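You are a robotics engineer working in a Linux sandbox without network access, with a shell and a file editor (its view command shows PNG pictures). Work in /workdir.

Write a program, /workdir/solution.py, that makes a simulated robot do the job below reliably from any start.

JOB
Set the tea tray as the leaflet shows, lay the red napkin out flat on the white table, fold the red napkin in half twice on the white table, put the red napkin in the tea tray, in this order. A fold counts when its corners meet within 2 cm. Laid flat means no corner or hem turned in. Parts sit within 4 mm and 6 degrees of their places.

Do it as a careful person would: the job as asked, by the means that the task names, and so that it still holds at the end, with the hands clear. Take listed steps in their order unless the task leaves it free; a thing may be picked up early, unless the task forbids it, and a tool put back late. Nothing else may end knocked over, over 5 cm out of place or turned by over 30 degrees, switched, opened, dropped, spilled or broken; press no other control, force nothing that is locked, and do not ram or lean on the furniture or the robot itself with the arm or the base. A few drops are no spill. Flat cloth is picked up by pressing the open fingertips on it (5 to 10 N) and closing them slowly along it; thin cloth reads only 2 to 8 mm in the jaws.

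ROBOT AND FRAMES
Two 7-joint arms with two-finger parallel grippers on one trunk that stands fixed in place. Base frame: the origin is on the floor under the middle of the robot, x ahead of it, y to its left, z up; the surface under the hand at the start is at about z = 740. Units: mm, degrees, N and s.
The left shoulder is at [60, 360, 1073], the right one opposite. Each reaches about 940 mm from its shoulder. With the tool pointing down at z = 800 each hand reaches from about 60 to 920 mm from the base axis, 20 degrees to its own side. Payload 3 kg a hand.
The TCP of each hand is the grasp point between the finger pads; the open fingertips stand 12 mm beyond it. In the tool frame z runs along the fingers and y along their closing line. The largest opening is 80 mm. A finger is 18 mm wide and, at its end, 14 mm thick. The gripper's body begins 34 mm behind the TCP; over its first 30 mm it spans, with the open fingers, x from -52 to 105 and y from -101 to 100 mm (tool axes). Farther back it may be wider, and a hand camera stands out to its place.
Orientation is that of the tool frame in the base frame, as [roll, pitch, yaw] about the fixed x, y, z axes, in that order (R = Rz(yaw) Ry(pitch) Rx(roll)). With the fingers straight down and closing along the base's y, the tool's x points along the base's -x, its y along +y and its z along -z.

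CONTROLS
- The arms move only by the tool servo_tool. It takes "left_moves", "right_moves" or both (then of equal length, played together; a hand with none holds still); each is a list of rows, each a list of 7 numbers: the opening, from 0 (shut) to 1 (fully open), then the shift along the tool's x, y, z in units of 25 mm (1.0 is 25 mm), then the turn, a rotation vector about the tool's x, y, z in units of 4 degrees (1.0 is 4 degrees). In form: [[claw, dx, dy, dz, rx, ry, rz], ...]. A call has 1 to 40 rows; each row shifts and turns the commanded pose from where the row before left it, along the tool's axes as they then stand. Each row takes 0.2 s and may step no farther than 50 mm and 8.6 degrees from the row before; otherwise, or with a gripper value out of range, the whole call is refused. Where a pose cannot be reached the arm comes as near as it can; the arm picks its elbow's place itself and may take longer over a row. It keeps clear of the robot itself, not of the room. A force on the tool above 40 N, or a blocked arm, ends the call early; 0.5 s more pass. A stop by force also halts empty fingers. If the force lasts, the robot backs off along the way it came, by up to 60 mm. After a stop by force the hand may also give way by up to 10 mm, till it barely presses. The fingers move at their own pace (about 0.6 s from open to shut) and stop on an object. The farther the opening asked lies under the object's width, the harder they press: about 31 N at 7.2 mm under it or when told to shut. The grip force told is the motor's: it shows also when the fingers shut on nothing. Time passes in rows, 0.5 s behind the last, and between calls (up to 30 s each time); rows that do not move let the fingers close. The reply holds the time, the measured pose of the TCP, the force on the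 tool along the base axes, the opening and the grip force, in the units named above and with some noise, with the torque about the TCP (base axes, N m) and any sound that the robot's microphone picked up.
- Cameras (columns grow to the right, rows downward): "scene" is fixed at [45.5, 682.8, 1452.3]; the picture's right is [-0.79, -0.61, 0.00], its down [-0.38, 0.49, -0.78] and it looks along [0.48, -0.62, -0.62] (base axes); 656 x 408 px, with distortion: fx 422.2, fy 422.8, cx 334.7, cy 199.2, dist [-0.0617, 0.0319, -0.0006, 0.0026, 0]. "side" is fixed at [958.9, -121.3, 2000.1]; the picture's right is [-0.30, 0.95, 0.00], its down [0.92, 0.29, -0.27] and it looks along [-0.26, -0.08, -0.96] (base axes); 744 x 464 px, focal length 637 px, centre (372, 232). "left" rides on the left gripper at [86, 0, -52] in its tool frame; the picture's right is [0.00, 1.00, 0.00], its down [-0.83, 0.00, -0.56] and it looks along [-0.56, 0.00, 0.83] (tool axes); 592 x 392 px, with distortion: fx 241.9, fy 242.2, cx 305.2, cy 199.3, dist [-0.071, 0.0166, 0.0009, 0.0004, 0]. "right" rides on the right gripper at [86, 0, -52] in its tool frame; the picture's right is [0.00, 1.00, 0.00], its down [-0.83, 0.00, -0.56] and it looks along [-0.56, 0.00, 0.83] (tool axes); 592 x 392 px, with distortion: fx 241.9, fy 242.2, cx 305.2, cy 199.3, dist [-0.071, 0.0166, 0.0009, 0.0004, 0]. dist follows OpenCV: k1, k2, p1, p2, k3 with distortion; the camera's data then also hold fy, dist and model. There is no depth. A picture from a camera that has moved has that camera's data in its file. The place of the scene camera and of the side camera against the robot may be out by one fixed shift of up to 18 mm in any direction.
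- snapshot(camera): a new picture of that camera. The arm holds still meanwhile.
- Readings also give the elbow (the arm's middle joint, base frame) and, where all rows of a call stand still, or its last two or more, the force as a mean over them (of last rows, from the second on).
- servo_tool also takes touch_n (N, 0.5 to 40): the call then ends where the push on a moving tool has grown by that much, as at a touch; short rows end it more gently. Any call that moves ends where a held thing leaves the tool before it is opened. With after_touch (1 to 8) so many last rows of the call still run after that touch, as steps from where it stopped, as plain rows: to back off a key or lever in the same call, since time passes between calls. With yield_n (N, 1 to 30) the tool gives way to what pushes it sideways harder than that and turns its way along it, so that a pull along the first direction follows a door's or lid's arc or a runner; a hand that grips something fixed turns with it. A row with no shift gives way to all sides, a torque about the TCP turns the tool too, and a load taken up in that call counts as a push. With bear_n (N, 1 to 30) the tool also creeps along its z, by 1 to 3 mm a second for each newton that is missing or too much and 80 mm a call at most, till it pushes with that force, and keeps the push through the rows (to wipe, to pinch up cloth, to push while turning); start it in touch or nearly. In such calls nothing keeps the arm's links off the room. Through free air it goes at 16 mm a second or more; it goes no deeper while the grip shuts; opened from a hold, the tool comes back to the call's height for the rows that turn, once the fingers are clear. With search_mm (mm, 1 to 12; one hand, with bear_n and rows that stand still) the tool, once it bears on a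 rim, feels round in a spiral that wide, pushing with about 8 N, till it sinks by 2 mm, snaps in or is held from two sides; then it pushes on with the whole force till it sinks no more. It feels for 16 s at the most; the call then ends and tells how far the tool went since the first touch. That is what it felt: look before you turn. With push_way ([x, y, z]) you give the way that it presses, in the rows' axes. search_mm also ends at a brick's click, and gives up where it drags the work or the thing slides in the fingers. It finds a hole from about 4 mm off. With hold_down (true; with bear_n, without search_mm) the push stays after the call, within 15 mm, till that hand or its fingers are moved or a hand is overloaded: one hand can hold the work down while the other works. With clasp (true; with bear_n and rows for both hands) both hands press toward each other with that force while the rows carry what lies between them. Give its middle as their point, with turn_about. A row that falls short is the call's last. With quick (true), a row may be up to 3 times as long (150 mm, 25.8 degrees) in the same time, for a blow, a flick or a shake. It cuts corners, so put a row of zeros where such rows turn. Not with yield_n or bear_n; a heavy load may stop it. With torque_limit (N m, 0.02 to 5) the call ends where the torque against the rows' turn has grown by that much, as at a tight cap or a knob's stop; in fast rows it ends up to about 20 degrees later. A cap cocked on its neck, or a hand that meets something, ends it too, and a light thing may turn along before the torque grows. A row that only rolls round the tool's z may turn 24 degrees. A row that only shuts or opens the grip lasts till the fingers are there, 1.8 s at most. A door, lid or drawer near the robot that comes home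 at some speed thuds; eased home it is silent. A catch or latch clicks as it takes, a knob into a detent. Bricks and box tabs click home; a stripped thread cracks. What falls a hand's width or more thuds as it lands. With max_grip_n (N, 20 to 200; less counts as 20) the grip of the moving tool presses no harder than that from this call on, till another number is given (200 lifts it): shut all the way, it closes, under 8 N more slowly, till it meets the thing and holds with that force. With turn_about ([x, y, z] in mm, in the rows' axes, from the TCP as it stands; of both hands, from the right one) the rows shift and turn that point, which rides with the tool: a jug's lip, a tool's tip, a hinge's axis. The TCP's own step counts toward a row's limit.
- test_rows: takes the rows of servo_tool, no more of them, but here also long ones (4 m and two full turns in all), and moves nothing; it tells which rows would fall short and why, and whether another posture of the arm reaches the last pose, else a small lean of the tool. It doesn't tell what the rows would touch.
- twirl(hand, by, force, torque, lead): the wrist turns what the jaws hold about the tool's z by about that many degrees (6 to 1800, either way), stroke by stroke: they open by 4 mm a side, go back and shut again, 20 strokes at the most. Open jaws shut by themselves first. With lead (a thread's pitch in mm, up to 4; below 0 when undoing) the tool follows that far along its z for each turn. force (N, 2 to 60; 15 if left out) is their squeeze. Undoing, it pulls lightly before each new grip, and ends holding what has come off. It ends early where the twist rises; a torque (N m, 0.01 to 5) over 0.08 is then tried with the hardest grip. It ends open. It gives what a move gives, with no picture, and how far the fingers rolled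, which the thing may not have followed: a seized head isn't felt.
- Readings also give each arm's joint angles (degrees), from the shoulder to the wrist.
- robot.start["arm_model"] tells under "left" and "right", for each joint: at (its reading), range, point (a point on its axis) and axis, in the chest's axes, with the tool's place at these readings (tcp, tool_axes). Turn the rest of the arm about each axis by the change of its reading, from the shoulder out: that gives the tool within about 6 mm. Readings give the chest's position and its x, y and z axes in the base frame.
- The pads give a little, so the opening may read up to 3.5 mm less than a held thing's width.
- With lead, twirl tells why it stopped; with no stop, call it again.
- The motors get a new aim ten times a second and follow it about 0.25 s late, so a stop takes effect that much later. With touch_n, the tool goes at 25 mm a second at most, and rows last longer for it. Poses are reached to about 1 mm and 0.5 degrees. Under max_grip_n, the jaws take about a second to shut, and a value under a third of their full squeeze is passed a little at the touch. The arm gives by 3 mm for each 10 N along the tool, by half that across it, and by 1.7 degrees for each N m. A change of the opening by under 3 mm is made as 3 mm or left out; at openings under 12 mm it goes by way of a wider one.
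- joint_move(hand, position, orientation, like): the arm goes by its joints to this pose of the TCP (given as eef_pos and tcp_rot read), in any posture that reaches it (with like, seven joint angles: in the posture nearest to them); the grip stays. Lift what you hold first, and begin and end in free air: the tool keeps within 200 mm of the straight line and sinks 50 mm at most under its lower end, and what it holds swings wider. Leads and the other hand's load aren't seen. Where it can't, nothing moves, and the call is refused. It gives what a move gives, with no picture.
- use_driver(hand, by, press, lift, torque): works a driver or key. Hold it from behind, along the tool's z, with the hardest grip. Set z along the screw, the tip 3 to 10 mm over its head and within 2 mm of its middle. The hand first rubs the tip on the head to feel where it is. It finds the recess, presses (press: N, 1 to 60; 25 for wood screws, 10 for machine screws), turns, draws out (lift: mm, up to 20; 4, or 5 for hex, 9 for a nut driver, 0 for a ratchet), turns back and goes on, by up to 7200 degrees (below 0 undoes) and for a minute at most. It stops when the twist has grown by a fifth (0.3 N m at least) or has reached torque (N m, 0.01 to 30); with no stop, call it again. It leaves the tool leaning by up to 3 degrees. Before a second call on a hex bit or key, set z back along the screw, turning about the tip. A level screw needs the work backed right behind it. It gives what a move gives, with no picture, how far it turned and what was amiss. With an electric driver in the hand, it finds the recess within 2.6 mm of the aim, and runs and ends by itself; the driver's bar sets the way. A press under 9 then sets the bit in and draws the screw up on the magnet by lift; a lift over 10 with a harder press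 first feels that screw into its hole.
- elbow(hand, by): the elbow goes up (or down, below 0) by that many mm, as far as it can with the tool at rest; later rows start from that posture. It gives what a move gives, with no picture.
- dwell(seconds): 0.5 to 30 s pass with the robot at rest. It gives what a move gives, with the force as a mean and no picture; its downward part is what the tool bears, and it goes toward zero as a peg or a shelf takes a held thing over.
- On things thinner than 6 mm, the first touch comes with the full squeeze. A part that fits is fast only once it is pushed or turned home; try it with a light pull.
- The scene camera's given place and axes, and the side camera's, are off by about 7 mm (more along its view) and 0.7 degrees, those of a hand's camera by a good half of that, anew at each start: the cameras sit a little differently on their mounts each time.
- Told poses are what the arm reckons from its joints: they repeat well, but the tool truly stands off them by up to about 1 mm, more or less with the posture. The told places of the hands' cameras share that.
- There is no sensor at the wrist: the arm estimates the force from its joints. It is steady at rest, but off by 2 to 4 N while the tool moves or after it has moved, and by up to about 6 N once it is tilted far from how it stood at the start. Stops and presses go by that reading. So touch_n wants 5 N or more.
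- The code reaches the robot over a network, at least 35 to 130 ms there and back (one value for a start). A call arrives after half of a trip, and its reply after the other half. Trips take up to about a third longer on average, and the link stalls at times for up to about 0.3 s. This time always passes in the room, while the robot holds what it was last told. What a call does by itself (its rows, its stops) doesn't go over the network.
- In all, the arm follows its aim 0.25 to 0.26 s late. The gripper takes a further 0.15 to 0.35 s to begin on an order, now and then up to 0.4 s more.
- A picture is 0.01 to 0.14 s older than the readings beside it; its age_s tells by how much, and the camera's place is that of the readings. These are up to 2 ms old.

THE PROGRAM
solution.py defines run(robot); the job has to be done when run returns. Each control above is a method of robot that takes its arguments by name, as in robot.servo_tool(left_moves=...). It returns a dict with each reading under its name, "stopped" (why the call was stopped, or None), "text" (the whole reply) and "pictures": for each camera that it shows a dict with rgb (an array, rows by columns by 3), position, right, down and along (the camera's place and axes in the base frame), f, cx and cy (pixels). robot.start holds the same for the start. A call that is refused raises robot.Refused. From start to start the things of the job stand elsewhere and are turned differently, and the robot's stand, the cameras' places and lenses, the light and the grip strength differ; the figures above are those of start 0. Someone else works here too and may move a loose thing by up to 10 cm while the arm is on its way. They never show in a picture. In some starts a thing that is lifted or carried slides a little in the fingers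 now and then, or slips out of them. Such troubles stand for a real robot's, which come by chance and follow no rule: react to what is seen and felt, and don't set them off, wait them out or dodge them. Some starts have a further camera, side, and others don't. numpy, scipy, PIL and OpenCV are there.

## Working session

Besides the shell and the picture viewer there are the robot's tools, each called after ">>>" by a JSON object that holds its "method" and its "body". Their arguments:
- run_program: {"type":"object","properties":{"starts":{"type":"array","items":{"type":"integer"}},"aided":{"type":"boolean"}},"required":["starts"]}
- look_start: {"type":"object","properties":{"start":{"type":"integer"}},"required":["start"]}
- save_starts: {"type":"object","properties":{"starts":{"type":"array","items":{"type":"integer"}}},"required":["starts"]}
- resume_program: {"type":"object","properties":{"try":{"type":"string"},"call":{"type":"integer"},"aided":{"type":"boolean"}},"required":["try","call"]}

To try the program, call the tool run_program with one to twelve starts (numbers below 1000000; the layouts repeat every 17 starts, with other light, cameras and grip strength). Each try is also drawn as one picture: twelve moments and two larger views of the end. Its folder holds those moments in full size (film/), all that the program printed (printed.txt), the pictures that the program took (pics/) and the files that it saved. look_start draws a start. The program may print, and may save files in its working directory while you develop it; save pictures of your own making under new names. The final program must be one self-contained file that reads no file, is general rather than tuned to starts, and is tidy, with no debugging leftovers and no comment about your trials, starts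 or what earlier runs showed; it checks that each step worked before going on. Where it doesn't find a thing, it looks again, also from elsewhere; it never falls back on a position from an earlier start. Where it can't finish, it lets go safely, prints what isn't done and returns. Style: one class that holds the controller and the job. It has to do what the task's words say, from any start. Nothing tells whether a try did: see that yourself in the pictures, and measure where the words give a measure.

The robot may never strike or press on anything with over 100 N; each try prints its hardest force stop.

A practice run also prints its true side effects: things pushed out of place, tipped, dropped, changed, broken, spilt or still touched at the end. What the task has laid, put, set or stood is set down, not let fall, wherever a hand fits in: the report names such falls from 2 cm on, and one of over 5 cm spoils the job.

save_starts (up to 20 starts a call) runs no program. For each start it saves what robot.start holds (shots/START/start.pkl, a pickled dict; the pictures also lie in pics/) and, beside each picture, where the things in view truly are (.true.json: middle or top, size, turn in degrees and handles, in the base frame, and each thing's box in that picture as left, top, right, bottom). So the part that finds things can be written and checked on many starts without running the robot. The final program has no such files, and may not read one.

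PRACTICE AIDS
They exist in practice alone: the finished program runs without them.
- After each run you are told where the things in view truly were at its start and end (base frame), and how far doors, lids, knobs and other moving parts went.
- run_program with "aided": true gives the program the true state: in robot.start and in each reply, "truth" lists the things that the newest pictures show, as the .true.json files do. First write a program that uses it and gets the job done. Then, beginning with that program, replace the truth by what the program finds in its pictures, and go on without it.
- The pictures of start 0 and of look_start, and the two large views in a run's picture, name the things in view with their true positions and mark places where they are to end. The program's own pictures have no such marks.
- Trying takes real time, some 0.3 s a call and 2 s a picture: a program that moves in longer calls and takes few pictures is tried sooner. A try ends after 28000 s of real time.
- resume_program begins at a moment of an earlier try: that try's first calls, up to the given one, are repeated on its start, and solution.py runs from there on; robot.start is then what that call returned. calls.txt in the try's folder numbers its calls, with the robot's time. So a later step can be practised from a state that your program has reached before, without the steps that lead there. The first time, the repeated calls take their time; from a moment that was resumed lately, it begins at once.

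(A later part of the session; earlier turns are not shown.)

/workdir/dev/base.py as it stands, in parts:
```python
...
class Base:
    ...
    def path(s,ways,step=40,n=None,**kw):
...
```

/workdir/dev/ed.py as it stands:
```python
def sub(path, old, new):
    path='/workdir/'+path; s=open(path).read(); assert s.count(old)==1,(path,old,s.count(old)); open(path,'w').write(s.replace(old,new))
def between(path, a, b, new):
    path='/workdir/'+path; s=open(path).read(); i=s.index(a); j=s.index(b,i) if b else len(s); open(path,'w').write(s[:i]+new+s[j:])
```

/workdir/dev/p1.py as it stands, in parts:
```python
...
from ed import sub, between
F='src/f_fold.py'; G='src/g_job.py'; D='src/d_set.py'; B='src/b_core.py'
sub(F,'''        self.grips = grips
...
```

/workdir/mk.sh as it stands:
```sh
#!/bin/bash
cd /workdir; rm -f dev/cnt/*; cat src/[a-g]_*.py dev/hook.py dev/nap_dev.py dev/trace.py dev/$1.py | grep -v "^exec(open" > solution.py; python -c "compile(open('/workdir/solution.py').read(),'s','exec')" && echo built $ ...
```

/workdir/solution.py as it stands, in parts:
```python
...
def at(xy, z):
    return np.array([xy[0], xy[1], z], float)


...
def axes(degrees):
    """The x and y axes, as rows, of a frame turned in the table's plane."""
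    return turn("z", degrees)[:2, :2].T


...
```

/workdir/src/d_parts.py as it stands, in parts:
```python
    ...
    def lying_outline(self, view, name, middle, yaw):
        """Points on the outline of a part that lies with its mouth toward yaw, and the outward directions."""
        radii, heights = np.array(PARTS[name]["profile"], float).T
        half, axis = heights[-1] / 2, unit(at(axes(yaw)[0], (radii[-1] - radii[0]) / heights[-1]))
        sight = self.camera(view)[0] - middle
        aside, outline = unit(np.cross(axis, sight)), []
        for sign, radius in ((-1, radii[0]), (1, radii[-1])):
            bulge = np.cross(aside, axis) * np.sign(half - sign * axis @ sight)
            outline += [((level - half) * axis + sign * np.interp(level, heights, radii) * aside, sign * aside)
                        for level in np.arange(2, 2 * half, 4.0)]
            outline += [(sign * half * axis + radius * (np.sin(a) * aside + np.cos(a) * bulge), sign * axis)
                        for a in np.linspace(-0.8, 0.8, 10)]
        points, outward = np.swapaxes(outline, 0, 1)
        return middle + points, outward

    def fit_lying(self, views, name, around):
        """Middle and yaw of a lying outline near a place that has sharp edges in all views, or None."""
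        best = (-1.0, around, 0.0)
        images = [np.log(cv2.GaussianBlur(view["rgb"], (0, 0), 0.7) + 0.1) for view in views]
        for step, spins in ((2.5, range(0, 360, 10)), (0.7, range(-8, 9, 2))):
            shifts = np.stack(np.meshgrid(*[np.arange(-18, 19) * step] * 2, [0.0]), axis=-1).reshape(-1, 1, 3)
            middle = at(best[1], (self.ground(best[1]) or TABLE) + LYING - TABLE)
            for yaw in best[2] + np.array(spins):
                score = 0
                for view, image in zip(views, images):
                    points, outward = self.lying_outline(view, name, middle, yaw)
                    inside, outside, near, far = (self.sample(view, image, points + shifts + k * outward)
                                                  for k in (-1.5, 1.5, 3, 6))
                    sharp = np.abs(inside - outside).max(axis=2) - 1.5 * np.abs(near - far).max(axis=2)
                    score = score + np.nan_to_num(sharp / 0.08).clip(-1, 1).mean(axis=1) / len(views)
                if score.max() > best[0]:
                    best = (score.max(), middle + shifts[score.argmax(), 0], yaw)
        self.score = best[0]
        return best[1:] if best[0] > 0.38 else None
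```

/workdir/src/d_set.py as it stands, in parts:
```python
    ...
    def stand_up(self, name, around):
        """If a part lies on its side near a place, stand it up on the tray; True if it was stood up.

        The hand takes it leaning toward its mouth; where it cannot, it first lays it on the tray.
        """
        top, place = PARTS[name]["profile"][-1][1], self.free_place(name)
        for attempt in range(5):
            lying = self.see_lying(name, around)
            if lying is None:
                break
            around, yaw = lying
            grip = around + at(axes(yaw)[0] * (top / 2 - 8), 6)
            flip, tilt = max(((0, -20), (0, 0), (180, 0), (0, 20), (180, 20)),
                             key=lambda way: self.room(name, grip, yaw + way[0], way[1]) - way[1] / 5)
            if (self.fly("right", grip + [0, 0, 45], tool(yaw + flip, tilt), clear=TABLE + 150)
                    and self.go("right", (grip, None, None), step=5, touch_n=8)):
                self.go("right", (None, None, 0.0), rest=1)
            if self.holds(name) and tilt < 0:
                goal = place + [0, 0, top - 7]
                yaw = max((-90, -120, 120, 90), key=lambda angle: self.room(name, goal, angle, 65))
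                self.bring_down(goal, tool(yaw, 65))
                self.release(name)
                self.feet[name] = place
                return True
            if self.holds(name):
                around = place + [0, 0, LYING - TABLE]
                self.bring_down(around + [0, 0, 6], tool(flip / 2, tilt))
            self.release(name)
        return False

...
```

>>> {"method": "run_program", "body": {"starts": [245,208,413,44,221,57], "aided": true}}

```text
start 245: the program ran to its end; ended at 445 s after 197 calls; force stops 0; side effects: none; picture: runs/116_start245/film.png
truly, at the start (base frame, mm): tea glass middle [322.0, 116.0, 784.0], turned -125.0 degrees; tea infuser middle [422.0, -413.0, 776.0], turned 170.0 degrees; sugar pot middle [342.0, -216.0, 768.0], turned 89.0 degrees; sugar pot lid middle [290.0, 19.0, 756.0], turned -133.0 degrees; milk jug middle [325.0, -80.0, 774.0], turned 97.0 degrees; red napkin middle [442.0, 328.0, 744.0], its own corners [[479.0, 292.0, 741.0], [579.0, 487.0, 741.0], [405.0, 302.0, 741.0], [301.0, 179.0, 741.0]], 70% lying open; white table top [575.0, -17.0, 740.0], turned 90.0 degrees; tea tray top [525.0, -62.0, 747.0], turned -90.0 degrees; tea tray middle [525.0, -110.0, 750.0], turned -90.0 degrees; leaflet middle [782.0, -232.0, 873.0], turned -88.0 degrees
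truly, at the end (base frame, mm): tea glass middle [612.0, -239.0, 791.0], turned -126.0 degrees; tea infuser middle [492.0, -18.0, 783.0], turned 132.0 degrees; sugar pot middle [342.0, -216.0, 768.0], turned 89.0 degrees; sugar pot lid middle [290.0, 19.0, 756.0], turned -133.0 degrees; milk jug middle [325.0, -80.0, 774.0], turned 97.0 degrees; red napkin middle [442.0, 328.0, 744.0], its own corners [[479.0, 292.0, 741.0], [579.0, 487.0, 741.0], [405.0, 302.0, 741.0], [301.0, 179.0, 741.0]], 70% lying open; white table top [575.0, -17.0, 740.0], turned 90.0 degrees; tea tray top [525.0, -62.0, 747.0], turned -90.0 degrees; pizza box lid flap middle [458.0, 640.0, 741.0], turned to 0.0 degrees (shut 90.0, open 0.0); pizza box right lid wing middle [340.0, 759.0, 741.0], turned to 0.0 degrees (shut 90.0, open 0.0); pizza box lid middle [458.0, 763.0, 741.0], turned to 0.0 degrees (shut 90.0, open 0.0); pizza box left lid wing middle [575.0, 759.0, 741.0], turned to 0.0 degrees (shut 90.0, open 0.0); pizza box back wall middle [458.0, 890.0, 741.0], turned to -0.0 degrees (shut 90.0, open 0.0); pizza box right back ear middle [331.0, 890.0, 741.0], turned to 0.0 degrees (shut 90.0, open 0.0); pizza box left back ear middle [585.0, 890.0, 741.0], turned to 0.0 degrees (shut 90.0, open 0.0)
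truly, parts that move: pizza box lid flap turns from 90 (shut) to 0 (open) degrees: 0 at the start, 0 to 0 on the way, 0 at the end; pizza box right lid wing turns from 90 (shut) to 0 (open) degrees: 0 at the start, 0 to 0 on the way, 0 at the end; pizza box lid turns from 90 (shut) to 0 (open) degrees: 0 at the start, 0 to 0 on the way, 0 at the end; pizza box left lid wing turns from 90 (shut) to 0 (open) degrees: 0 at the start, 0 to 0 on the way, 0 at the end; pizza box back wall turns from 90 (shut) to 0 (open) degrees: -0 at the start, -0 to -0 on the way, -0 at the end; pizza box left back ear turns from 90 (shut) to 0 (open) degrees: 0 at the start, 0 to 0 on the way, 0 at the end; pizza box right back ear turns from 90 (shut) to 0 (open) degrees: 0 at the start, 0 to 0 on the way, 0 at the end
round 0
  see tea infuser tilt 82 score 0.44 seed err [-15. -15.] err [-0.2  0.7  0. ] yaw 326.0 at [-144. -309.]
  down from [179.8, 20.0, 145.9] to [179.9, -65.1, -59.6] [ -0.5   0.  -10.3] 56.8
  => tilt 180 [-2.  2. 36.]
  see tea infuser tilt 180 score 0.10 seed err [ 9. -3.]
  see tea infuser tilt 180 score 0.16 seed err [-114. -213.]
  see tea infuser tilt 180 score 0.15 seed err [-117. -192.]
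  see tea infuser tilt 180 score 0.16 seed err [-228. -401.]
  see tea infuser tilt 180 score 0.11 seed err [-15. -18.]
  see tea infuser tilt 180 score 0.16 seed err [-21.   5.]
  see tea infuser tilt 180 score 0.17 seed err [-15.  24.]
  see tea infuser tilt 180 score 0.20 seed err [-114. -215.]
  see tea infuser tilt 180 score 0.15 seed err [-114. -193.]
  see tea infuser tilt 180 score 0.19 seed err [-228. -404.]
  see tea infuser tilt 180 score 0.16 seed err [-12. -11.]
  see tea infuser tilt 180 score 0.12 seed err [-21.   5.]
  see tea infuser tilt 180 score 0.19 seed err [-111. -218.]
  see tea infuser tilt 180 score 0.18 seed err [  51. -286.]
  see tea infuser tilt 180 score 0.13 seed err [-3. 20.]
FAIL the tea infuser cannot be found

start 208: the program ran to its end; ended at 346 s after 146 calls; force stops 0; side effects: none; picture: runs/116_start208/film.png
truly, at the start (base frame, mm): tea glass middle [372.0, -89.0, 784.0], turned 69.0 degrees; tea infuser middle [379.0, -534.0, 776.0], turned -179.0 degrees; sugar pot middle [490.0, -608.0, 768.0], turned -135.0 degrees; sugar pot lid middle [388.0, -200.0, 756.0], turned 163.0 degrees; milk jug middle [329.0, -315.0, 774.0], turned 27.0 degrees; red napkin middle [588.0, 85.0, 744.0], its own corners [[623.0, 48.0, 741.0], [724.0, 243.0, 741.0], [551.0, 58.0, 741.0], [447.0, -65.0, 741.0]], 70% lying open; white table top [625.0, -217.0, 740.0], turned 90.0 degrees; tea tray top [575.0, -262.0, 747.0], turned -90.0 degrees; tea tray middle [575.0, -310.0, 750.0], turned -90.0 degrees
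truly, at the end (base frame, mm): tea glass middle [662.0, -440.0, 791.0], turned 69.0 degrees; tea infuser middle [545.0, -219.0, 783.0], turned 61.0 degrees; sugar pot middle [490.0, -608.0, 768.0], turned -135.0 degrees; sugar pot lid middle [388.0, -200.0, 756.0], turned 163.0 degrees; milk jug middle [329.0, -315.0, 774.0], turned 27.0 degrees; red napkin middle [588.0, 85.0, 744.0], its own corners [[623.0, 48.0, 741.0], [724.0, 243.0, 741.0], [551.0, 58.0, 741.0], [447.0, -65.0, 741.0]], 70% lying open; white table top [625.0, -217.0, 740.0], turned 90.0 degrees; tea tray top [575.0, -262.0, 747.0], turned -90.0 degrees; pizza box right lid wing middle [390.0, 559.0, 741.0], turned to 0.0 degrees (shut 90.0, open 0.0); pizza box lid middle [508.0, 563.0, 741.0], turned to 0.0 degrees (shut 90.0, open 0.0); tea tray middle [575.0, -310.0, 750.0], turned -90.0 degrees; pizza box lid flap middle [508.0, 440.0, 741.0], turned to 0.0 degrees (shut 90.0, open 0.0); pizza box left lid wing middle [625.0, 559.0, 741.0], turned to 0.0 degrees (shut 90.0, open 0.0)
truly, parts that move: pizza box right lid wing turns from 90 (shut) to 0 (open) degrees: 0 at the start, 0 to 0 on the way, 0 at the end; pizza box lid turns from 90 (shut) to 0 (open) degrees: 0 at the start, 0 to 0 on the way, 0 at the end; pizza box lid flap turns from 90 (shut) to 0 (open) degrees: 0 at the start, 0 to 0 on the way, 0 at the end; pizza box left lid wing turns from 90 (shut) to 0 (open) degrees: 0 at the start, 0 to 0 on the way, 0 at the end; pizza box right back ear turns from 90 (shut) to 0 (open) degrees: 0 at the start, 0 to 0 on the way, 0 at the end; pizza box back wall turns from 90 (shut) to 0 (open) degrees: -0 at the start, -0 to -0 on the way, -0 at the end; pizza box right side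 turns from 90 (shut) to 0 (open) degrees: 0 at the start, 0 to 0 on the way, 0 at the end
round 0
  see tea infuser tilt 82 score 0.57 seed err [-7.  6.] err [-0.4 -1.2  0. ] yaw 170.0 at [  33. -350.]
  down from [-180.0, 0.1, 170.0] to [-180.0, 0.3, -90.4] [0.8 0.2 0.2] 55.6
  see tea infuser tilt 83 score 0.71 seed err [ -1. -29.] err [-1.1  0.3  0. ] yaw 270.0 at [-30. 120.]
  down from [-179.9, 19.9, 90.2] to [179.3, -64.9, 61.0] [ 0.8  0.4 -9.9] 55.6
  => tilt 180 [ 0.  0. 36.]
  see tea infuser tilt 180 score 0.18 seed err [11. -2.]
  see tea infuser tilt 180 score 0.17 seed err [11. -2.]
  see tea infuser tilt 180 score 0.15 seed err [-229. -139.]
  see tea infuser tilt 180 score 0.16 seed err [-229. -130.]
  see tea infuser tilt 180 score 0.23 seed err [-229. -140.]
  see tea infuser tilt 180 score 0.17 seed err [ 110. -292.]
  see tea infuser tilt 180 score 0.17 seed err [  59. -291.]
FAIL the tea infuser cannot be found

start 413: the program ran to its end; ended at 343 s after 136 calls; force stops 0; side effects: none; picture: runs/116_start413/film.png
truly, at the start (base frame, mm): tea glass middle [466.0, -47.0, 784.0], turned -137.0 degrees; tea infuser middle [492.0, -501.0, 776.0], turned -153.0 degrees; sugar pot middle [471.0, -364.0, 768.0], turned -169.0 degrees; sugar pot lid middle [452.0, -154.0, 756.0], turned -41.0 degrees; milk jug middle [461.0, -252.0, 774.0], turned 153.0 degrees; red napkin middle [624.0, 192.0, 744.0], its own corners [[663.0, 162.0, 741.0], [733.0, 370.0, 741.0], [591.0, 160.0, 741.0], [507.0, 21.0, 741.0]], 71% lying open; white table top [725.0, -167.0, 740.0], turned 90.0 degrees; tea tray top [675.0, -212.0, 747.0], turned -90.0 degrees; tea tray middle [675.0, -260.0, 750.0], turned -90.0 degrees
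truly, at the end (base frame, mm): tea glass middle [762.0, -389.0, 791.0], turned -136.0 degrees; tea infuser middle [644.0, -166.0, 783.0], turned -119.0 degrees; sugar pot middle [471.0, -364.0, 768.0], turned -169.0 degrees; sugar pot lid middle [452.0, -154.0, 756.0], turned -41.0 degrees; milk jug middle [461.0, -252.0, 774.0], turned 153.0 degrees; red napkin middle [624.0, 192.0, 744.0], its own corners [[663.0, 162.0, 741.0], [733.0, 370.0, 741.0], [591.0, 160.0, 741.0], [507.0, 21.0, 741.0]], 71% lying open; white table top [725.0, -167.0, 740.0], turned 90.0 degrees; tea tray top [675.0, -212.0, 747.0], turned -90.0 degrees; pizza box right lid wing middle [490.0, 609.0, 741.0], turned to 0.0 degrees (shut 90.0, open 0.0); pizza box lid middle [608.0, 613.0, 741.0], turned to 0.0 degrees (shut 90.0, open 0.0); pizza box back wall middle [608.0, 740.0, 741.0], turned to -0.0 degrees (shut 90.0, open 0.0); pizza box lid flap middle [608.0, 490.0, 741.0], turned to 0.0 degrees (shut 90.0, open 0.0)
truly, parts that move: pizza box right lid wing turns from 90 (shut) to 0 (open) degrees: 0 at the start, 0 to 0 on the way, 0 at the end; pizza box lid turns from 90 (shut) to 0 (open) degrees: 0 at the start, 0 to 0 on the way, 0 at the end; pizza box back wall turns from 90 (shut) to 0 (open) degrees: -0 at the start, -0 to -0 on the way, -0 at the end; pizza box lid flap turns from 90 (shut) to 0 (open) degrees: 0 at the start, 0 to 0 on the way, 0 at the end
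round 0
  see tea infuser tilt 82 score 0.72 seed err [  3. -11.] err [-2.2 -1.2  0. ] yaw 190.0 at [-159. -332.]
  down from [-179.9, -20.1, -170.4] to [-179.6, -19.8, -90.3] [1.  0.2 3.2] 56.0
  see tea infuser tilt 82 score 0.67 seed err [  4. -29.] err [-0.5 -0.6  0. ] yaw 270.0 at [-34. 119.]
  down from [-179.8, 19.9, 89.9] to [-179.6, -65.1, -60.5] [ -0.5   0.3 -10.3] 55.7
  => tilt 180 [-1.  4. 36.]
  see tea infuser tilt 180 score 0.15 seed err [12. -2.]
  see tea infuser tilt 180 score 0.15 seed err [-126. -229.]
  see tea infuser tilt 180 score 0.17 seed err [-114.    8.]
  see tea infuser tilt 180 score 0.15 seed err [-228. -529.]
  see tea infuser tilt 180 score 0.20 seed err [-201. -170.]
  see tea infuser tilt 180 score 0.17 seed err [  57. -529.]
  see tea infuser tilt 180 score 0.21 seed err [  51. -292.]
  see tea infuser tilt 180 score 0.11 seed err [-0. 10.]
FAIL the tea infuser cannot be found

start 44: the program ran to its end; ended at 346 s after 136 calls; force stops 0; side effects: none; picture: runs/116_start44/film.png
truly, at the start (base frame, mm): tea glass middle [419.0, 82.0, 784.0], turned -104.0 degrees; tea infuser middle [539.0, -453.0, 776.0], turned 56.0 degrees; sugar pot middle [481.0, -341.0, 768.0], turned 2.0 degrees; sugar pot lid middle [477.0, -37.0, 756.0], turned 53.0 degrees; milk jug middle [488.0, -256.0, 774.0], turned -174.0 degrees; red napkin middle [611.0, 226.0, 744.0], its own corners [[643.0, 189.0, 741.0], [757.0, 375.0, 741.0], [572.0, 202.0, 741.0], [460.0, 85.0, 741.0]], 72% lying open; white table top [725.0, -117.0, 740.0], turned 90.0 degrees; tea tray top [675.0, -162.0, 747.0], turned -90.0 degrees; tea tray middle [675.0, -210.0, 750.0], turned -90.0 degrees
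truly, at the end (base frame, mm): tea glass middle [761.0, -338.0, 791.0], turned -104.0 degrees; tea infuser middle [641.0, -123.0, 783.0], turned -179.0 degrees; sugar pot middle [481.0, -341.0, 768.0], turned 2.0 degrees; sugar pot lid middle [477.0, -37.0, 756.0], turned 53.0 degrees; milk jug middle [488.0, -256.0, 774.0], turned -174.0 degrees; red napkin middle [611.0, 226.0, 744.0], its own corners [[643.0, 189.0, 741.0], [757.0, 375.0, 741.0], [572.0, 202.0, 741.0], [460.0, 85.0, 741.0]], 72% lying open; white table top [725.0, -117.0, 740.0], turned 90.0 degrees; tea tray top [675.0, -162.0, 747.0], turned -90.0 degrees; pizza box right lid wing middle [490.0, 659.0, 741.0], turned to 0.0 degrees (shut 90.0, open 0.0); pizza box lid middle [608.0, 663.0, 741.0], turned to 0.0 degrees (shut 90.0, open 0.0); pizza box lid flap middle [608.0, 540.0, 741.0], turned to 0.0 degrees (shut 90.0, open 0.0); pizza box back wall middle [608.0, 790.0, 741.0], turned to -0.0 degrees (shut 90.0, open 0.0)
truly, parts that move: pizza box right lid wing turns from 90 (shut) to 0 (open) degrees: 0 at the start, 0 to 0 on the way, 0 at the end; pizza box lid turns from 90 (shut) to 0 (open) degrees: 0 at the start, 0 to 0 on the way, 0 at the end; pizza box lid flap turns from 90 (shut) to 0 (open) degrees: 0 at the start, 0 to 0 on the way, 0 at the end; pizza box back wall turns from 90 (shut) to 0 (open) degrees: -0 at the start, -0 to -0 on the way, -0 at the end; pizza box right back ear turns from 90 (shut) to 0 (open) degrees: 0 at the start, 0 to 0 on the way, 0 at the end; pizza box right side turns from 90 (shut) to 0 (open) degrees: 0 at the start, 0 to 0 on the way, 0 at the end
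round 0
  see tea infuser tilt 82 score 0.45 seed err [-48. -23.] err [ 0.5 -0.4  0. ] yaw 208.0 at [-210. -325.]
  down from [179.9, -20.2, -151.9] to [-180.0, -19.7, -89.9] [-0.2  0.8 -0.6] 55.7
  see tea infuser tilt 83 score 0.60 seed err [  2. -28.] err [-0.2 -0.6  0. ] yaw 274.0 at [-32. 117.]
  down from [-179.8, 20.0, 94.1] to [179.6, -64.7, 60.8] [ -0.2   0.2 -10.3] 55.7
  => tilt 180 [-4. -3. 36.]
  see tea infuser tilt 180 score 0.21 seed err [12. -0.]
  see tea infuser tilt 180 score 0.18 seed err [-123. -256.]
  see tea infuser tilt 180 score 0.25 seed err [-198. -522.]
  see tea infuser tilt 180 score 0.17 seed err [-177. -178.]
  see tea infuser tilt 180 score 0.20 seed err [-18.  16.]
  see tea infuser tilt 180 score 0.17 seed err [  57. -522.]
  see tea infuser tilt 180 score 0.19 seed err [  60. -281.]
  see tea infuser tilt 180 score 0.24 seed err [ 3. 10.]
FAIL the tea infuser cannot be found

start 221: the program ran to its end; ended at 282 s after 120 calls; force stops 0; side effects: none; picture: runs/116_start221/film.png
truly, at the start (base frame, mm): tea glass middle [531.0, 30.0, 784.0], turned -82.0 degrees; tea infuser middle [610.0, -426.0, 776.0], turned -148.0 degrees; sugar pot middle [525.0, -297.0, 768.0], turned -134.0 degrees; sugar pot lid middle [522.0, -53.0, 756.0], turned 75.0 degrees; milk jug middle [496.0, -150.0, 774.0], turned 91.0 degrees; red napkin middle [694.0, 279.0, 744.0], its own corners [[735.0, 251.0, 741.0], [798.0, 460.0, 741.0], [662.0, 246.0, 741.0], [583.0, 105.0, 741.0]], 70% lying open; white table top [775.0, -67.0, 740.0], turned 90.0 degrees; tea tray top [725.0, -112.0, 747.0], turned -90.0 degrees; tea tray middle [725.0, -160.0, 750.0], turned -90.0 degrees
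truly, at the end (base frame, mm): tea glass middle [811.0, -290.0, 791.0], turned -81.0 degrees; tea infuser middle [691.0, -78.0, 783.0], turned 0.0 degrees; sugar pot middle [525.0, -297.0, 768.0], turned -134.0 degrees; sugar pot lid middle [522.0, -53.0, 756.0], turned 75.0 degrees; milk jug middle [496.0, -150.0, 774.0], turned 91.0 degrees; red napkin middle [694.0, 279.0, 744.0], its own corners [[735.0, 251.0, 741.0], [798.0, 460.0, 741.0], [662.0, 246.0, 741.0], [583.0, 105.0, 741.0]], 70% lying open; white table top [775.0, -67.0, 740.0], turned 90.0 degrees; tea tray top [725.0, -112.0, 747.0], turned -90.0 degrees; pizza box right lid wing middle [540.0, 709.0, 741.0], turned to 0.0 degrees (shut 90.0, open 0.0); pizza box lid flap middle [658.0, 590.0, 741.0], turned to 0.0 degrees (shut 90.0, open 0.0); pizza box lid middle [658.0, 713.0, 741.0], turned to 0.0 degrees (shut 90.0, open 0.0)
truly, parts that move: pizza box right lid wing turns from 90 (shut) to 0 (open) degrees: 0 at the start, 0 to 0 on the way, 0 at the end; pizza box lid flap turns from 90 (shut) to 0 (open) degrees: 0 at the start, 0 to 0 on the way, 0 at the end; pizza box lid turns from 90 (shut) to 0 (open) degrees: 0 at the start, 0 to 0 on the way, 0 at the end; pizza box right back ear turns from 90 (shut) to 0 (open) degrees: 0 at the start, 0 to 0 on the way, 0 at the end
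round 0
  see tea infuser tilt 82 score 0.61 seed err [ -4. -23.] err [  2.  -12.7   0. ] yaw 102.0 at [-120. -242.]
  down from [179.6, 19.9, -78.5] to [-179.5, -64.9, 59.6] [  0.2   0.  -10. ] 55.4
  => tilt 180 [-4. -7. 36.]
  see tea infuser tilt 180 score 0.21 seed err [19. -2.]
  see tea infuser tilt 180 score 0.11 seed err [-119. -254.]
  see tea infuser tilt 180 score 0.17 seed err [-224. -518.]
  see tea infuser tilt 180 score 0.17 seed err [-224. -109.]
  see tea infuser tilt 180 score 0.17 seed err [  61. -518.]
  see tea infuser tilt 180 score 0.17 seed err [  61. -277.]
  see tea infuser tilt 180 score 0.18 seed err [-5. 15.]
FAIL the tea infuser cannot be found

start 57: the program ran to its end; ended at 312 s after 129 calls; force stops 0; side effects: none; picture: runs/116_start57/film.png
truly, at the start (base frame, mm): tea glass middle [416.0, 10.0, 784.0], turned 124.0 degrees; tea infuser middle [437.0, -465.0, 776.0], turned 53.0 degrees; sugar pot middle [417.0, -356.0, 768.0], turned 29.0 degrees; sugar pot lid middle [424.0, -104.0, 756.0], turned 105.0 degrees; milk jug middle [437.0, -193.0, 774.0], turned 101.0 degrees; red napkin middle [546.0, 214.0, 744.0], its own corners [[584.0, 180.0, 741.0], [671.0, 381.0, 741.0], [512.0, 185.0, 741.0], [416.0, 53.0, 741.0]], 70% lying open; white table top [675.0, -117.0, 740.0], turned 90.0 degrees; tea tray top [625.0, -162.0, 747.0], turned -90.0 degrees; tea tray middle [625.0, -210.0, 750.0], turned -90.0 degrees
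truly, at the end (base frame, mm): tea glass middle [710.0, -338.0, 791.0], turned 124.0 degrees; tea infuser middle [594.0, -118.0, 783.0], turned -137.0 degrees; sugar pot middle [417.0, -356.0, 768.0], turned 29.0 degrees; sugar pot lid middle [424.0, -104.0, 756.0], turned 105.0 degrees; milk jug middle [437.0, -193.0, 774.0], turned 101.0 degrees; red napkin middle [546.0, 214.0, 744.0], its own corners [[584.0, 180.0, 741.0], [671.0, 381.0, 741.0], [512.0, 185.0, 741.0], [416.0, 53.0, 741.0]], 70% lying open; white table top [675.0, -117.0, 740.0], turned 90.0 degrees; tea tray top [625.0, -161.0, 747.0], turned -90.0 degrees; pizza box right lid wing middle [440.0, 659.0, 741.0], turned to 0.0 degrees (shut 90.0, open 0.0); pizza box right back ear middle [431.0, 790.0, 741.0], turned to 0.0 degrees (shut 90.0, open 0.0); pizza box lid middle [558.0, 663.0, 741.0], turned to 0.0 degrees (shut 90.0, open 0.0); pizza box lid flap middle [558.0, 540.0, 741.0], turned to 0.0 degrees (shut 90.0, open 0.0); pizza box back wall middle [558.0, 790.0, 741.0], turned to -0.0 degrees (shut 90.0, open 0.0); pizza box left lid wing middle [675.0, 659.0, 741.0], turned to 0.0 degrees (shut 90.0, open 0.0); pizza box right side middle [430.0, 922.0, 741.0], turned to 0.0 degrees (shut 90.0, open 0.0)
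truly, parts that move: pizza box right lid wing turns from 90 (shut) to 0 (open) degrees: 0 at the start, 0 to 0 on the way, 0 at the end; pizza box right back ear turns from 90 (shut) to 0 (open) degrees: 0 at the start, 0 to 0 on the way, 0 at the end; pizza box lid turns from 90 (shut) to 0 (open) degrees: 0 at the start, 0 to 0 on the way, 0 at the end; pizza box lid flap turns from 90 (shut) to 0 (open) degrees: 0 at the start, 0 to 0 on the way, 0 at the end; pizza box back wall turns from 90 (shut) to 0 (open) degrees: -0 at the start, -0 to -0 on the way, -0 at the end; pizza box left lid wing turns from 90 (shut) to 0 (open) degrees: 0 at the start, 0 to 0 on the way, 0 at the end; pizza box right side turns from 90 (shut) to 0 (open) degrees: 0 at the start, 0 to 0 on the way, 0 at the end
round 0
  see tea infuser tilt 82 score 0.41 seed err [-4. 46.] err [ 1.8 -0.4  0. ] yaw 300.0 at [ -85. -257.]
  down from [-179.9, 20.0, 120.1] to [-179.6, -65.2, -60.2] [ 0.4 -0.5 -9.1] 57.1
  => tilt 180 [-2.  2. 36.]
  see tea infuser tilt 180 score 0.07 seed err [13. -4.]
  see tea infuser tilt 180 score 0.14 seed err [-125. -259.]
  see tea infuser tilt 180 score 0.10 seed err [-8. -2.]
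  see tea infuser tilt 180 score 0.16 seed err [ -32. -288.]
  see tea infuser tilt 180 score 0.10 seed err [-8. -9.]
  see tea infuser tilt 180 score 0.10 seed err [-20.   5.]
  see tea infuser tilt 180 score 0.10 seed err [ -29. -291.]
  see tea infuser tilt 180 score 0.08 seed err [  43. -288.]
  see tea infuser tilt 180 score 0.15 seed err [-113.  -71.]
FAIL the tea infuser cannot be found
```

```bash
cd /workdir && python3 - <<'E'
import sys; sys.path.insert(0,'dev')
from ed import *
sub('src/d_set.py','''            around, yaw = lying
            grip = around + at(axes(yaw)[0] * (top / 2 - 8), 6)
''','''            around, yaw = lying[0], lying[1] + 180
            grip = around + at(axes(yaw)[0] * (8 - top / 2), 6)
''')
E
./mk.sh e54 && grep -n "lying\[1\] + 180" solution.py
```

```text
built e54
750:            around, yaw = lying[0], lying[1] + 180
```

>>> {"method": "run_program", "body": {"starts": [245,208,413,221], "aided": true}}

```text
start 245: the program ran to its end; ended at 406 s after 169 calls; force stops 0; side effects: none; picture: runs/117_start245/film.png
truly, at the start (base frame, mm): tea glass middle [322.0, 116.0, 784.0], turned -125.0 degrees; tea infuser middle [422.0, -413.0, 776.0], turned 170.0 degrees; sugar pot middle [342.0, -216.0, 768.0], turned 89.0 degrees; sugar pot lid middle [290.0, 19.0, 756.0], turned -133.0 degrees; milk jug middle [325.0, -80.0, 774.0], turned 97.0 degrees; red napkin middle [442.0, 328.0, 744.0], its own corners [[479.0, 292.0, 741.0], [579.0, 487.0, 741.0], [405.0, 302.0, 741.0], [301.0, 179.0, 741.0]], 70% lying open; white table top [575.0, -17.0, 740.0], turned 90.0 degrees; tea tray top [525.0, -62.0, 747.0], turned -90.0 degrees; tea tray middle [525.0, -110.0, 750.0], turned -90.0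 degrees; leaflet middle [782.0, -232.0, 873.0], turned -88.0 degrees
truly, at the end (base frame, mm): tea glass middle [611.0, -239.0, 791.0], turned -125.0 degrees; tea infuser middle [471.0, -209.0, 777.0], turned 134.0 degrees; sugar pot middle [342.0, -216.0, 768.0], turned 89.0 degrees; sugar pot lid middle [290.0, 19.0, 756.0], turned -133.0 degrees; milk jug middle [325.0, -80.0, 774.0], turned 97.0 degrees; red napkin middle [442.0, 328.0, 744.0], its own corners [[479.0, 292.0, 741.0], [579.0, 487.0, 741.0], [405.0, 302.0, 741.0], [301.0, 179.0, 741.0]], 70% lying open; white table top [575.0, -17.0, 740.0], turned 90.0 degrees; tea tray top [525.0, -62.0, 747.0], turned -90.0 degrees; pizza box lid flap middle [458.0, 640.0, 741.0], turned to 0.0 degrees (shut 90.0, open 0.0); pizza box right lid wing middle [340.0, 759.0, 741.0], turned to 0.0 degrees (shut 90.0, open 0.0); pizza box lid middle [458.0, 763.0, 741.0], turned to 0.0 degrees (shut 90.0, open 0.0); pizza box left lid wing middle [575.0, 759.0, 741.0], turned to 0.0 degrees (shut 90.0, open 0.0); pizza box back wall middle [458.0, 890.0, 741.0], turned to -0.0 degrees (shut 90.0, open 0.0); pizza box right back ear middle [331.0, 890.0, 741.0], turned to 0.0 degrees (shut 90.0, open 0.0); pizza box left back ear middle [585.0, 890.0, 741.0], turned to 0.0 degrees (shut 90.0, open 0.0)
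truly, parts that move: pizza box lid flap turns from 90 (shut) to 0 (open) degrees: 0 at the start, 0 to 0 on the way, 0 at the end; pizza box right lid wing turns from 90 (shut) to 0 (open) degrees: 0 at the start, 0 to 0 on the way, 0 at the end; pizza box lid turns from 90 (shut) to 0 (open) degrees: 0 at the start, 0 to 0 on the way, 0 at the end; pizza box left lid wing turns from 90 (shut) to 0 (open) degrees: 0 at the start, 0 to 0 on the way, 0 at the end; pizza box back wall turns from 90 (shut) to 0 (open) degrees: -0 at the start, -0 to -0 on the way, -0 at the end; pizza box left back ear turns from 90 (shut) to 0 (open) degrees: 0 at the start, 0 to 0 on the way, 0 at the end; pizza box right back ear turns from 90 (shut) to 0 (open) degrees: 0 at the start, 0 to 0 on the way, 0 at the end
round 0
  see tea infuser tilt 0 score 0.13 seed err [9. 4.]
  => tilt 0 [ 0.  0. 36.]
round 1
  see tea infuser tilt 82 score 0.43 seed err [ -1. -15.] err [ 0.  -0.4  0. ] yaw 162.0 at [  24. -295.]
  see tea infuser tilt 82 score 0.42 seed err [ 0. -0.] err [0.  0.3 0. ] yaw 160.0 at [  24. -294.]
  down from [-179.8, 20.3, 160.0] to [-179.8, -65.2, -60.0] [-0.6 -0.6  1. ] 55.7
  => tilt 0 [ 3. -8. 36.]
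round 2
  see tea infuser tilt 76 score 0.43 seed err [ 4. -7.] err [-10.   -5.4  -3. ] yaw 36.0 at [ -90. -117.]
  down from [180.0, -0.1, -144.2] to [179.9, -0.1, -90.0] [  0.1  -0.6 -10.6] 0.0
  see tea infuser tilt 91 score 0.06 seed err [ 23. 190.]
  see tea infuser tilt 91 score 0.15 seed err [-92. -19.]
  see tea infuser tilt 91 score 0.21 seed err [-92.  -1.]
  see tea infuser tilt 91 score 0.19 seed err [-95. -27.]
  see tea infuser tilt 91 score 0.18 seed err [28. 36.]
  see tea infuser tilt 91 score 0.19 seed err [10.  1.]
  see tea infuser tilt 91 score 0.14 seed err [28. 13.]
FAIL the tea infuser cannot be found

start 208: the program ran to its end; ended at 434 s after 174 calls; force stops 0; side effects: none; picture: runs/117_start208/film.png
truly, at the start (base frame, mm): tea glass middle [372.0, -89.0, 784.0], turned 69.0 degrees; tea infuser middle [379.0, -534.0, 776.0], turned -179.0 degrees; sugar pot middle [490.0, -608.0, 768.0], turned -135.0 degrees; sugar pot lid middle [388.0, -200.0, 756.0], turned 163.0 degrees; milk jug middle [329.0, -315.0, 774.0], turned 27.0 degrees; red napkin middle [588.0, 85.0, 744.0], its own corners [[623.0, 48.0, 741.0], [724.0, 243.0, 741.0], [551.0, 58.0, 741.0], [447.0, -65.0, 741.0]], 70% lying open; white table top [625.0, -217.0, 740.0], turned 90.0 degrees; tea tray top [575.0, -262.0, 747.0], turned -90.0 degrees; tea tray middle [575.0, -310.0, 750.0], turned -90.0 degrees
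truly, at the end (base frame, mm): tea glass middle [663.0, -439.0, 791.0], turned 69.0 degrees; tea infuser middle [664.0, -440.0, 811.0], turned -178.0 degrees; sugar pot middle [490.0, -608.0, 768.0], turned -135.0 degrees; sugar pot lid middle [388.0, -200.0, 756.0], turned 163.0 degrees; milk jug middle [329.0, -315.0, 774.0], turned 27.0 degrees; red napkin middle [588.0, 85.0, 744.0], its own corners [[623.0, 48.0, 741.0], [724.0, 243.0, 741.0], [551.0, 58.0, 741.0], [447.0, -65.0, 741.0]], 70% lying open; white table top [625.0, -217.0, 740.0], turned 90.0 degrees; tea tray top [575.0, -262.0, 747.0], turned -90.0 degrees; pizza box right lid wing middle [390.0, 559.0, 741.0], turned to 0.0 degrees (shut 90.0, open 0.0); pizza box lid middle [508.0, 563.0, 741.0], turned to 0.0 degrees (shut 90.0, open 0.0); tea tray middle [575.0, -310.0, 750.0], turned -90.0 degrees; pizza box lid flap middle [508.0, 440.0, 741.0], turned to 0.0 degrees (shut 90.0, open 0.0); pizza box left lid wing middle [625.0, 559.0, 741.0], turned to 0.0 degrees (shut 90.0, open 0.0)
truly, parts that move: pizza box right lid wing turns from 90 (shut) to 0 (open) degrees: 0 at the start, 0 to 0 on the way, 0 at the end; pizza box lid turns from 90 (shut) to 0 (open) degrees: 0 at the start, 0 to 0 on the way, 0 at the end; pizza box lid flap turns from 90 (shut) to 0 (open) degrees: 0 at the start, 0 to 0 on the way, 0 at the end; pizza box left lid wing turns from 90 (shut) to 0 (open) degrees: 0 at the start, 0 to 0 on the way, 0 at the end; pizza box right back ear turns from 90 (shut) to 0 (open) degrees: 0 at the start, 0 to 0 on the way, 0 at the end; pizza box back wall turns from 90 (shut) to 0 (open) degrees: -0 at the start, -0 to -0 on the way, -0 at the end; pizza box right side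 turns from 90 (shut) to 0 (open) degrees: 0 at the start, 0 to 0 on the way, 0 at the end
round 0
  see tea infuser tilt 82 score 0.62 seed err [ -5. -17.] err [-0.5 -1.3  0. ] yaw 152.0 at [-194. -192.]
  down from [180.0, 0.3, 152.1] to [-179.8, 0.4, 179.9] [ 0.5 -0.   0.4] 55.6
  see tea infuser tilt 83 score 0.58 seed err [-28.  -1.] err [-0.2  0.6  0. ] yaw 182.0 at [-3. 91.]
  down from [180.0, 19.9, -177.9] to [179.9, -64.9, 60.0] [ 0.7 -0.4  0.2] 55.6
  => tilt 0 [ 2.  5. 36.]
round 1
  see tea infuser tilt 82 score 0.48 seed err [  6. -18.] err [-1.3 -0.2  0. ] yaw 64.0 at [  50. -279.]
  down from [-180.0, 0.1, -116.2] to [-179.9, -0.2, -90.1] [ 0.6 -0.   0. ] 55.6
  see tea infuser tilt 82 score 0.70 seed err [-2. 28.] err [0.8 0.7 0. ] yaw 90.0 at [-27.  62.]
  down from [-180.0, 20.2, 89.6] to [-179.9, -65.0, 60.1] [ 0.4 -0.3  2.1] 55.6
  => tilt 0 [ 2.  4. 36.]
round 2
  see tea infuser tilt 82 score 0.65 seed err [13. -9.] err [-0. -2.  0.] yaw 322.0 at [16. 10.]
  down from [179.9, -0.2, 141.9] to [179.9, 0.1, -90.4] [ 0.3 -0.  -0.7] 56.8
  see tea infuser tilt 82 score 0.64 seed err [ 5. 28.] err [-0.2 -0.2  0. ] yaw 90.0 at [-35.  62.]
  down from [180.0, 20.1, 90.0] to [-179.8, -64.9, 60.1] [ 0.2 -0.1 -0.6] 56.0
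  => tilt 0 [ 2.  3. 36.]
  see tea infuser tilt 0 score 0.13 seed err [15.  1.]
  see sugar pot tilt 0 score 0.26 seed err [ 9. 14.]

start 413: the program ran to its end; ended at 417 s after 172 calls; force stops 0; side effects: none; picture: runs/117_start413/film.png
truly, at the start (base frame, mm): tea glass middle [466.0, -47.0, 784.0], turned -137.0 degrees; tea infuser middle [492.0, -501.0, 776.0], turned -153.0 degrees; sugar pot middle [471.0, -364.0, 768.0], turned -169.0 degrees; sugar pot lid middle [452.0, -154.0, 756.0], turned -41.0 degrees; milk jug middle [461.0, -252.0, 774.0], turned 153.0 degrees; red napkin middle [624.0, 192.0, 744.0], its own corners [[663.0, 162.0, 741.0], [733.0, 370.0, 741.0], [591.0, 160.0, 741.0], [507.0, 21.0, 741.0]], 71% lying open; white table top [725.0, -167.0, 740.0], turned 90.0 degrees; tea tray top [675.0, -212.0, 747.0], turned -90.0 degrees; tea tray middle [675.0, -260.0, 750.0], turned -90.0 degrees
truly, at the end (base frame, mm): tea glass middle [761.0, -388.0, 791.0], turned -136.0 degrees; tea infuser middle [761.0, -388.0, 811.0], turned -135.0 degrees; sugar pot middle [471.0, -364.0, 768.0], turned -169.0 degrees; sugar pot lid middle [452.0, -154.0, 756.0], turned -41.0 degrees; milk jug middle [461.0, -252.0, 774.0], turned 153.0 degrees; red napkin middle [624.0, 192.0, 744.0], its own corners [[663.0, 162.0, 741.0], [733.0, 370.0, 741.0], [591.0, 160.0, 741.0], [507.0, 21.0, 741.0]], 71% lying open; white table top [725.0, -167.0, 740.0], turned 90.0 degrees; tea tray top [675.0, -212.0, 747.0], turned -90.0 degrees; pizza box right lid wing middle [490.0, 609.0, 741.0], turned to 0.0 degrees (shut 90.0, open 0.0); pizza box lid middle [608.0, 613.0, 741.0], turned to 0.0 degrees (shut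 90.0, open 0.0); pizza box back wall middle [608.0, 740.0, 741.0], turned to -0.0 degrees (shut 90.0, open 0.0); pizza box lid flap middle [608.0, 490.0, 741.0], turned to 0.0 degrees (shut 90.0, open 0.0)
truly, parts that move: pizza box right lid wing turns from 90 (shut) to 0 (open) degrees: 0 at the start, 0 to 0 on the way, 0 at the end; pizza box lid turns from 90 (shut) to 0 (open) degrees: 0 at the start, 0 to 0 on the way, 0 at the end; pizza box back wall turns from 90 (shut) to 0 (open) degrees: -0 at the start, -0 to -0 on the way, -0 at the end; pizza box lid flap turns from 90 (shut) to 0 (open) degrees: 0 at the start, 0 to 0 on the way, 0 at the end
round 0
  see tea infuser tilt 82 score 0.72 seed err [ -4. -13.] err [-1.3 -0.6  0. ] yaw 190.0 at [-152. -332.]
  down from [-180.0, -19.9, -170.0] to [-180.0, -20.0, 179.9] [-0.5  0.8  0.4] 56.8
  see tea infuser tilt 82 score 0.39 seed err [-29.  -6.] err [13.7 -1.1  0. ] yaw 180.0 at [12. 95.]
  down from [-180.0, 19.7, -180.0] to [-179.4, -65.1, -60.4] [ -0.2   0.3 -10.1] 54.8
  => tilt 0 [ 3. -5. 36.]
round 1
  see tea infuser tilt 82 score 0.68 seed err [ -1. -22.] err [ 1.  -1.4  0. ] yaw 342.0 at [  16. -276.]
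  down from [179.8, 0.0, 162.0] to [-179.9, -0.4, -89.9] [ 0.7 -0.6  0.2] 55.7
  see tea infuser tilt 82 score 0.62 seed err [ 4. 29.] err [-0.8 -0.   0. ] yaw 88.0 at [-35.  61.]
  down from [-179.7, 19.9, 88.1] to [-179.5, -65.0, -60.4] [-0.1 -0.7  0.7] 56.8
  => tilt 0 [-0. -4. 36.]
round 2
  see tea infuser tilt 82 score 0.64 seed err [ 4. -8.] err [-0.8  0.6  0. ] yaw 82.0 at [-48. -39.]
  down from [-179.8, 20.1, 82.0] to [179.4, -65.1, -59.3] [-0.3  0.5  1.5] 57.1
  => tilt 0 [ 1. -5. 36.]
  see tea infuser tilt 0 score 0.11 seed err [16.  0.]
  see sugar pot tilt 0 score 0.21 seed err [  7. -20.]
  see milk jug tilt 0 score 0.17 seed err [ -7. -10.]

start 221: the program ran to its end; ended at 285 s after 123 calls; force stops 0; side effects: tea infuser on the floor; picture: runs/117_start221/film.png
truly, at the start (base frame, mm): tea glass middle [531.0, 30.0, 784.0], turned -82.0 degrees; tea infuser middle [610.0, -426.0, 776.0], turned -148.0 degrees; sugar pot middle [525.0, -297.0, 768.0], turned -134.0 degrees; sugar pot lid middle [522.0, -53.0, 756.0], turned 75.0 degrees; milk jug middle [496.0, -150.0, 774.0], turned 91.0 degrees; red napkin middle [694.0, 279.0, 744.0], its own corners [[735.0, 251.0, 741.0], [798.0, 460.0, 741.0], [662.0, 246.0, 741.0], [583.0, 105.0, 741.0]], 70% lying open; white table top [775.0, -67.0, 740.0], turned 90.0 degrees; tea tray top [725.0, -112.0, 747.0], turned -90.0 degrees; tea tray middle [725.0, -160.0, 750.0], turned -90.0 degrees
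truly, at the end (base frame, mm): tea glass middle [810.0, -288.0, 791.0], turned -77.0 degrees; tea infuser middle [-769.0, -171.0, 36.0], turned 115.0 degrees; sugar pot middle [525.0, -297.0, 768.0], turned -134.0 degrees; sugar pot lid middle [522.0, -53.0, 756.0], turned 75.0 degrees; milk jug middle [496.0, -150.0, 774.0], turned 91.0 degrees; red napkin middle [694.0, 279.0, 744.0], its own corners [[735.0, 251.0, 741.0], [798.0, 460.0, 741.0], [662.0, 246.0, 741.0], [583.0, 105.0, 741.0]], 70% lying open; white table top [775.0, -67.0, 740.0], turned 90.0 degrees; tea tray top [744.0, -168.0, 747.0], turned -93.0 degrees; pizza box right lid wing middle [540.0, 709.0, 741.0], turned to 0.0 degrees (shut 90.0, open 0.0); pizza box lid flap middle [658.0, 590.0, 741.0], turned to 0.0 degrees (shut 90.0, open 0.0); pizza box lid middle [658.0, 713.0, 741.0], turned to 0.0 degrees (shut 90.0, open 0.0)
truly, parts that move: pizza box right lid wing turns from 90 (shut) to 0 (open) degrees: 0 at the start, 0 to 0 on the way, 0 at the end; pizza box lid flap turns from 90 (shut) to 0 (open) degrees: 0 at the start, 0 to 0 on the way, 0 at the end; pizza box lid turns from 90 (shut) to 0 (open) degrees: 0 at the start, 0 to 0 on the way, 0 at the end
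round 0
  see tea infuser tilt 180 score 0.24 seed err [1400. -233.]
  see tea infuser tilt 180 score 0.22 seed err [1352. -176.]
  see tea infuser tilt 180 score 0.18 seed err [1235. -425.]
  see tea infuser tilt 180 score 0.21 seed err [1247.  -10.]
  see tea infuser tilt 180 score 0.19 seed err [1517. -425.]
  see tea infuser tilt 180 score 0.12 seed err [1526. -239.]
FAIL the tea infuser cannot be found
```

```bash
cd /workdir && python3 - <<'E'
import sys; sys.path.insert(0,'dev')
from ed import *
sub('src/d_parts.py','''        self.score = best[0]
''','')
E
cat src/[a-g]_*.py > solution.py; awk 'length>110{print FILENAME": "FNR": "length}' solution.py; python3 -m pyflakes solution.py 2>&1 | head; python3 -c "import solution"; grep -c "self.score" solution.py; wc solution.py; cp -r src src_v5; cp solution.py dev/clean_v3.py
```

```text
solution.py: 521: 111
python3.13: No module named pyflakes
0
 1232  7993 66730 solution.py
```

```bash
cd /workdir && sed -n 518,524p solution.py && python3 - <<'E'
import sys; sys.path.insert(0,'dev')
from ed import *
sub('src/d_parts.py','''            outline += [((level - half) * axis + sign * np.interp(level, heights, radii) * aside, sign * aside)
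                        for level in np.arange(2, 2 * half, 4.0)]
''','''            outline += [((z - half) * axis + sign * np.interp(z, heights, radii) * aside, sign * aside)
                        for z in np.arange(2, 2 * half, 4.0)]
''')
E
cat src/[a-g]_*.py > solution.py; awk 'length>110{print FILENAME": "FNR": "length}' solution.py; python3 -c "import solution"; cp src/* src_v5/; cp solution.py dev/clean_v3.py
```

```text
        aside, outline = unit(np.cross(axis, sight)), []
        for sign, radius in ((-1, radii[0]), (1, radii[-1])):
            bulge = np.cross(aside, axis) * np.sign(half - sign * axis @ sight)
            outline += [((level - half) * axis + sign * np.interp(level, heights, radii) * aside, sign * aside)
                        for level in np.arange(2, 2 * half, 4.0)]
            outline += [(sign * half * axis + radius * (np.sin(a) * aside + np.cos(a) * bulge), sign * axis)
                        for a in np.linspace(-0.8, 0.8, 10)]
```

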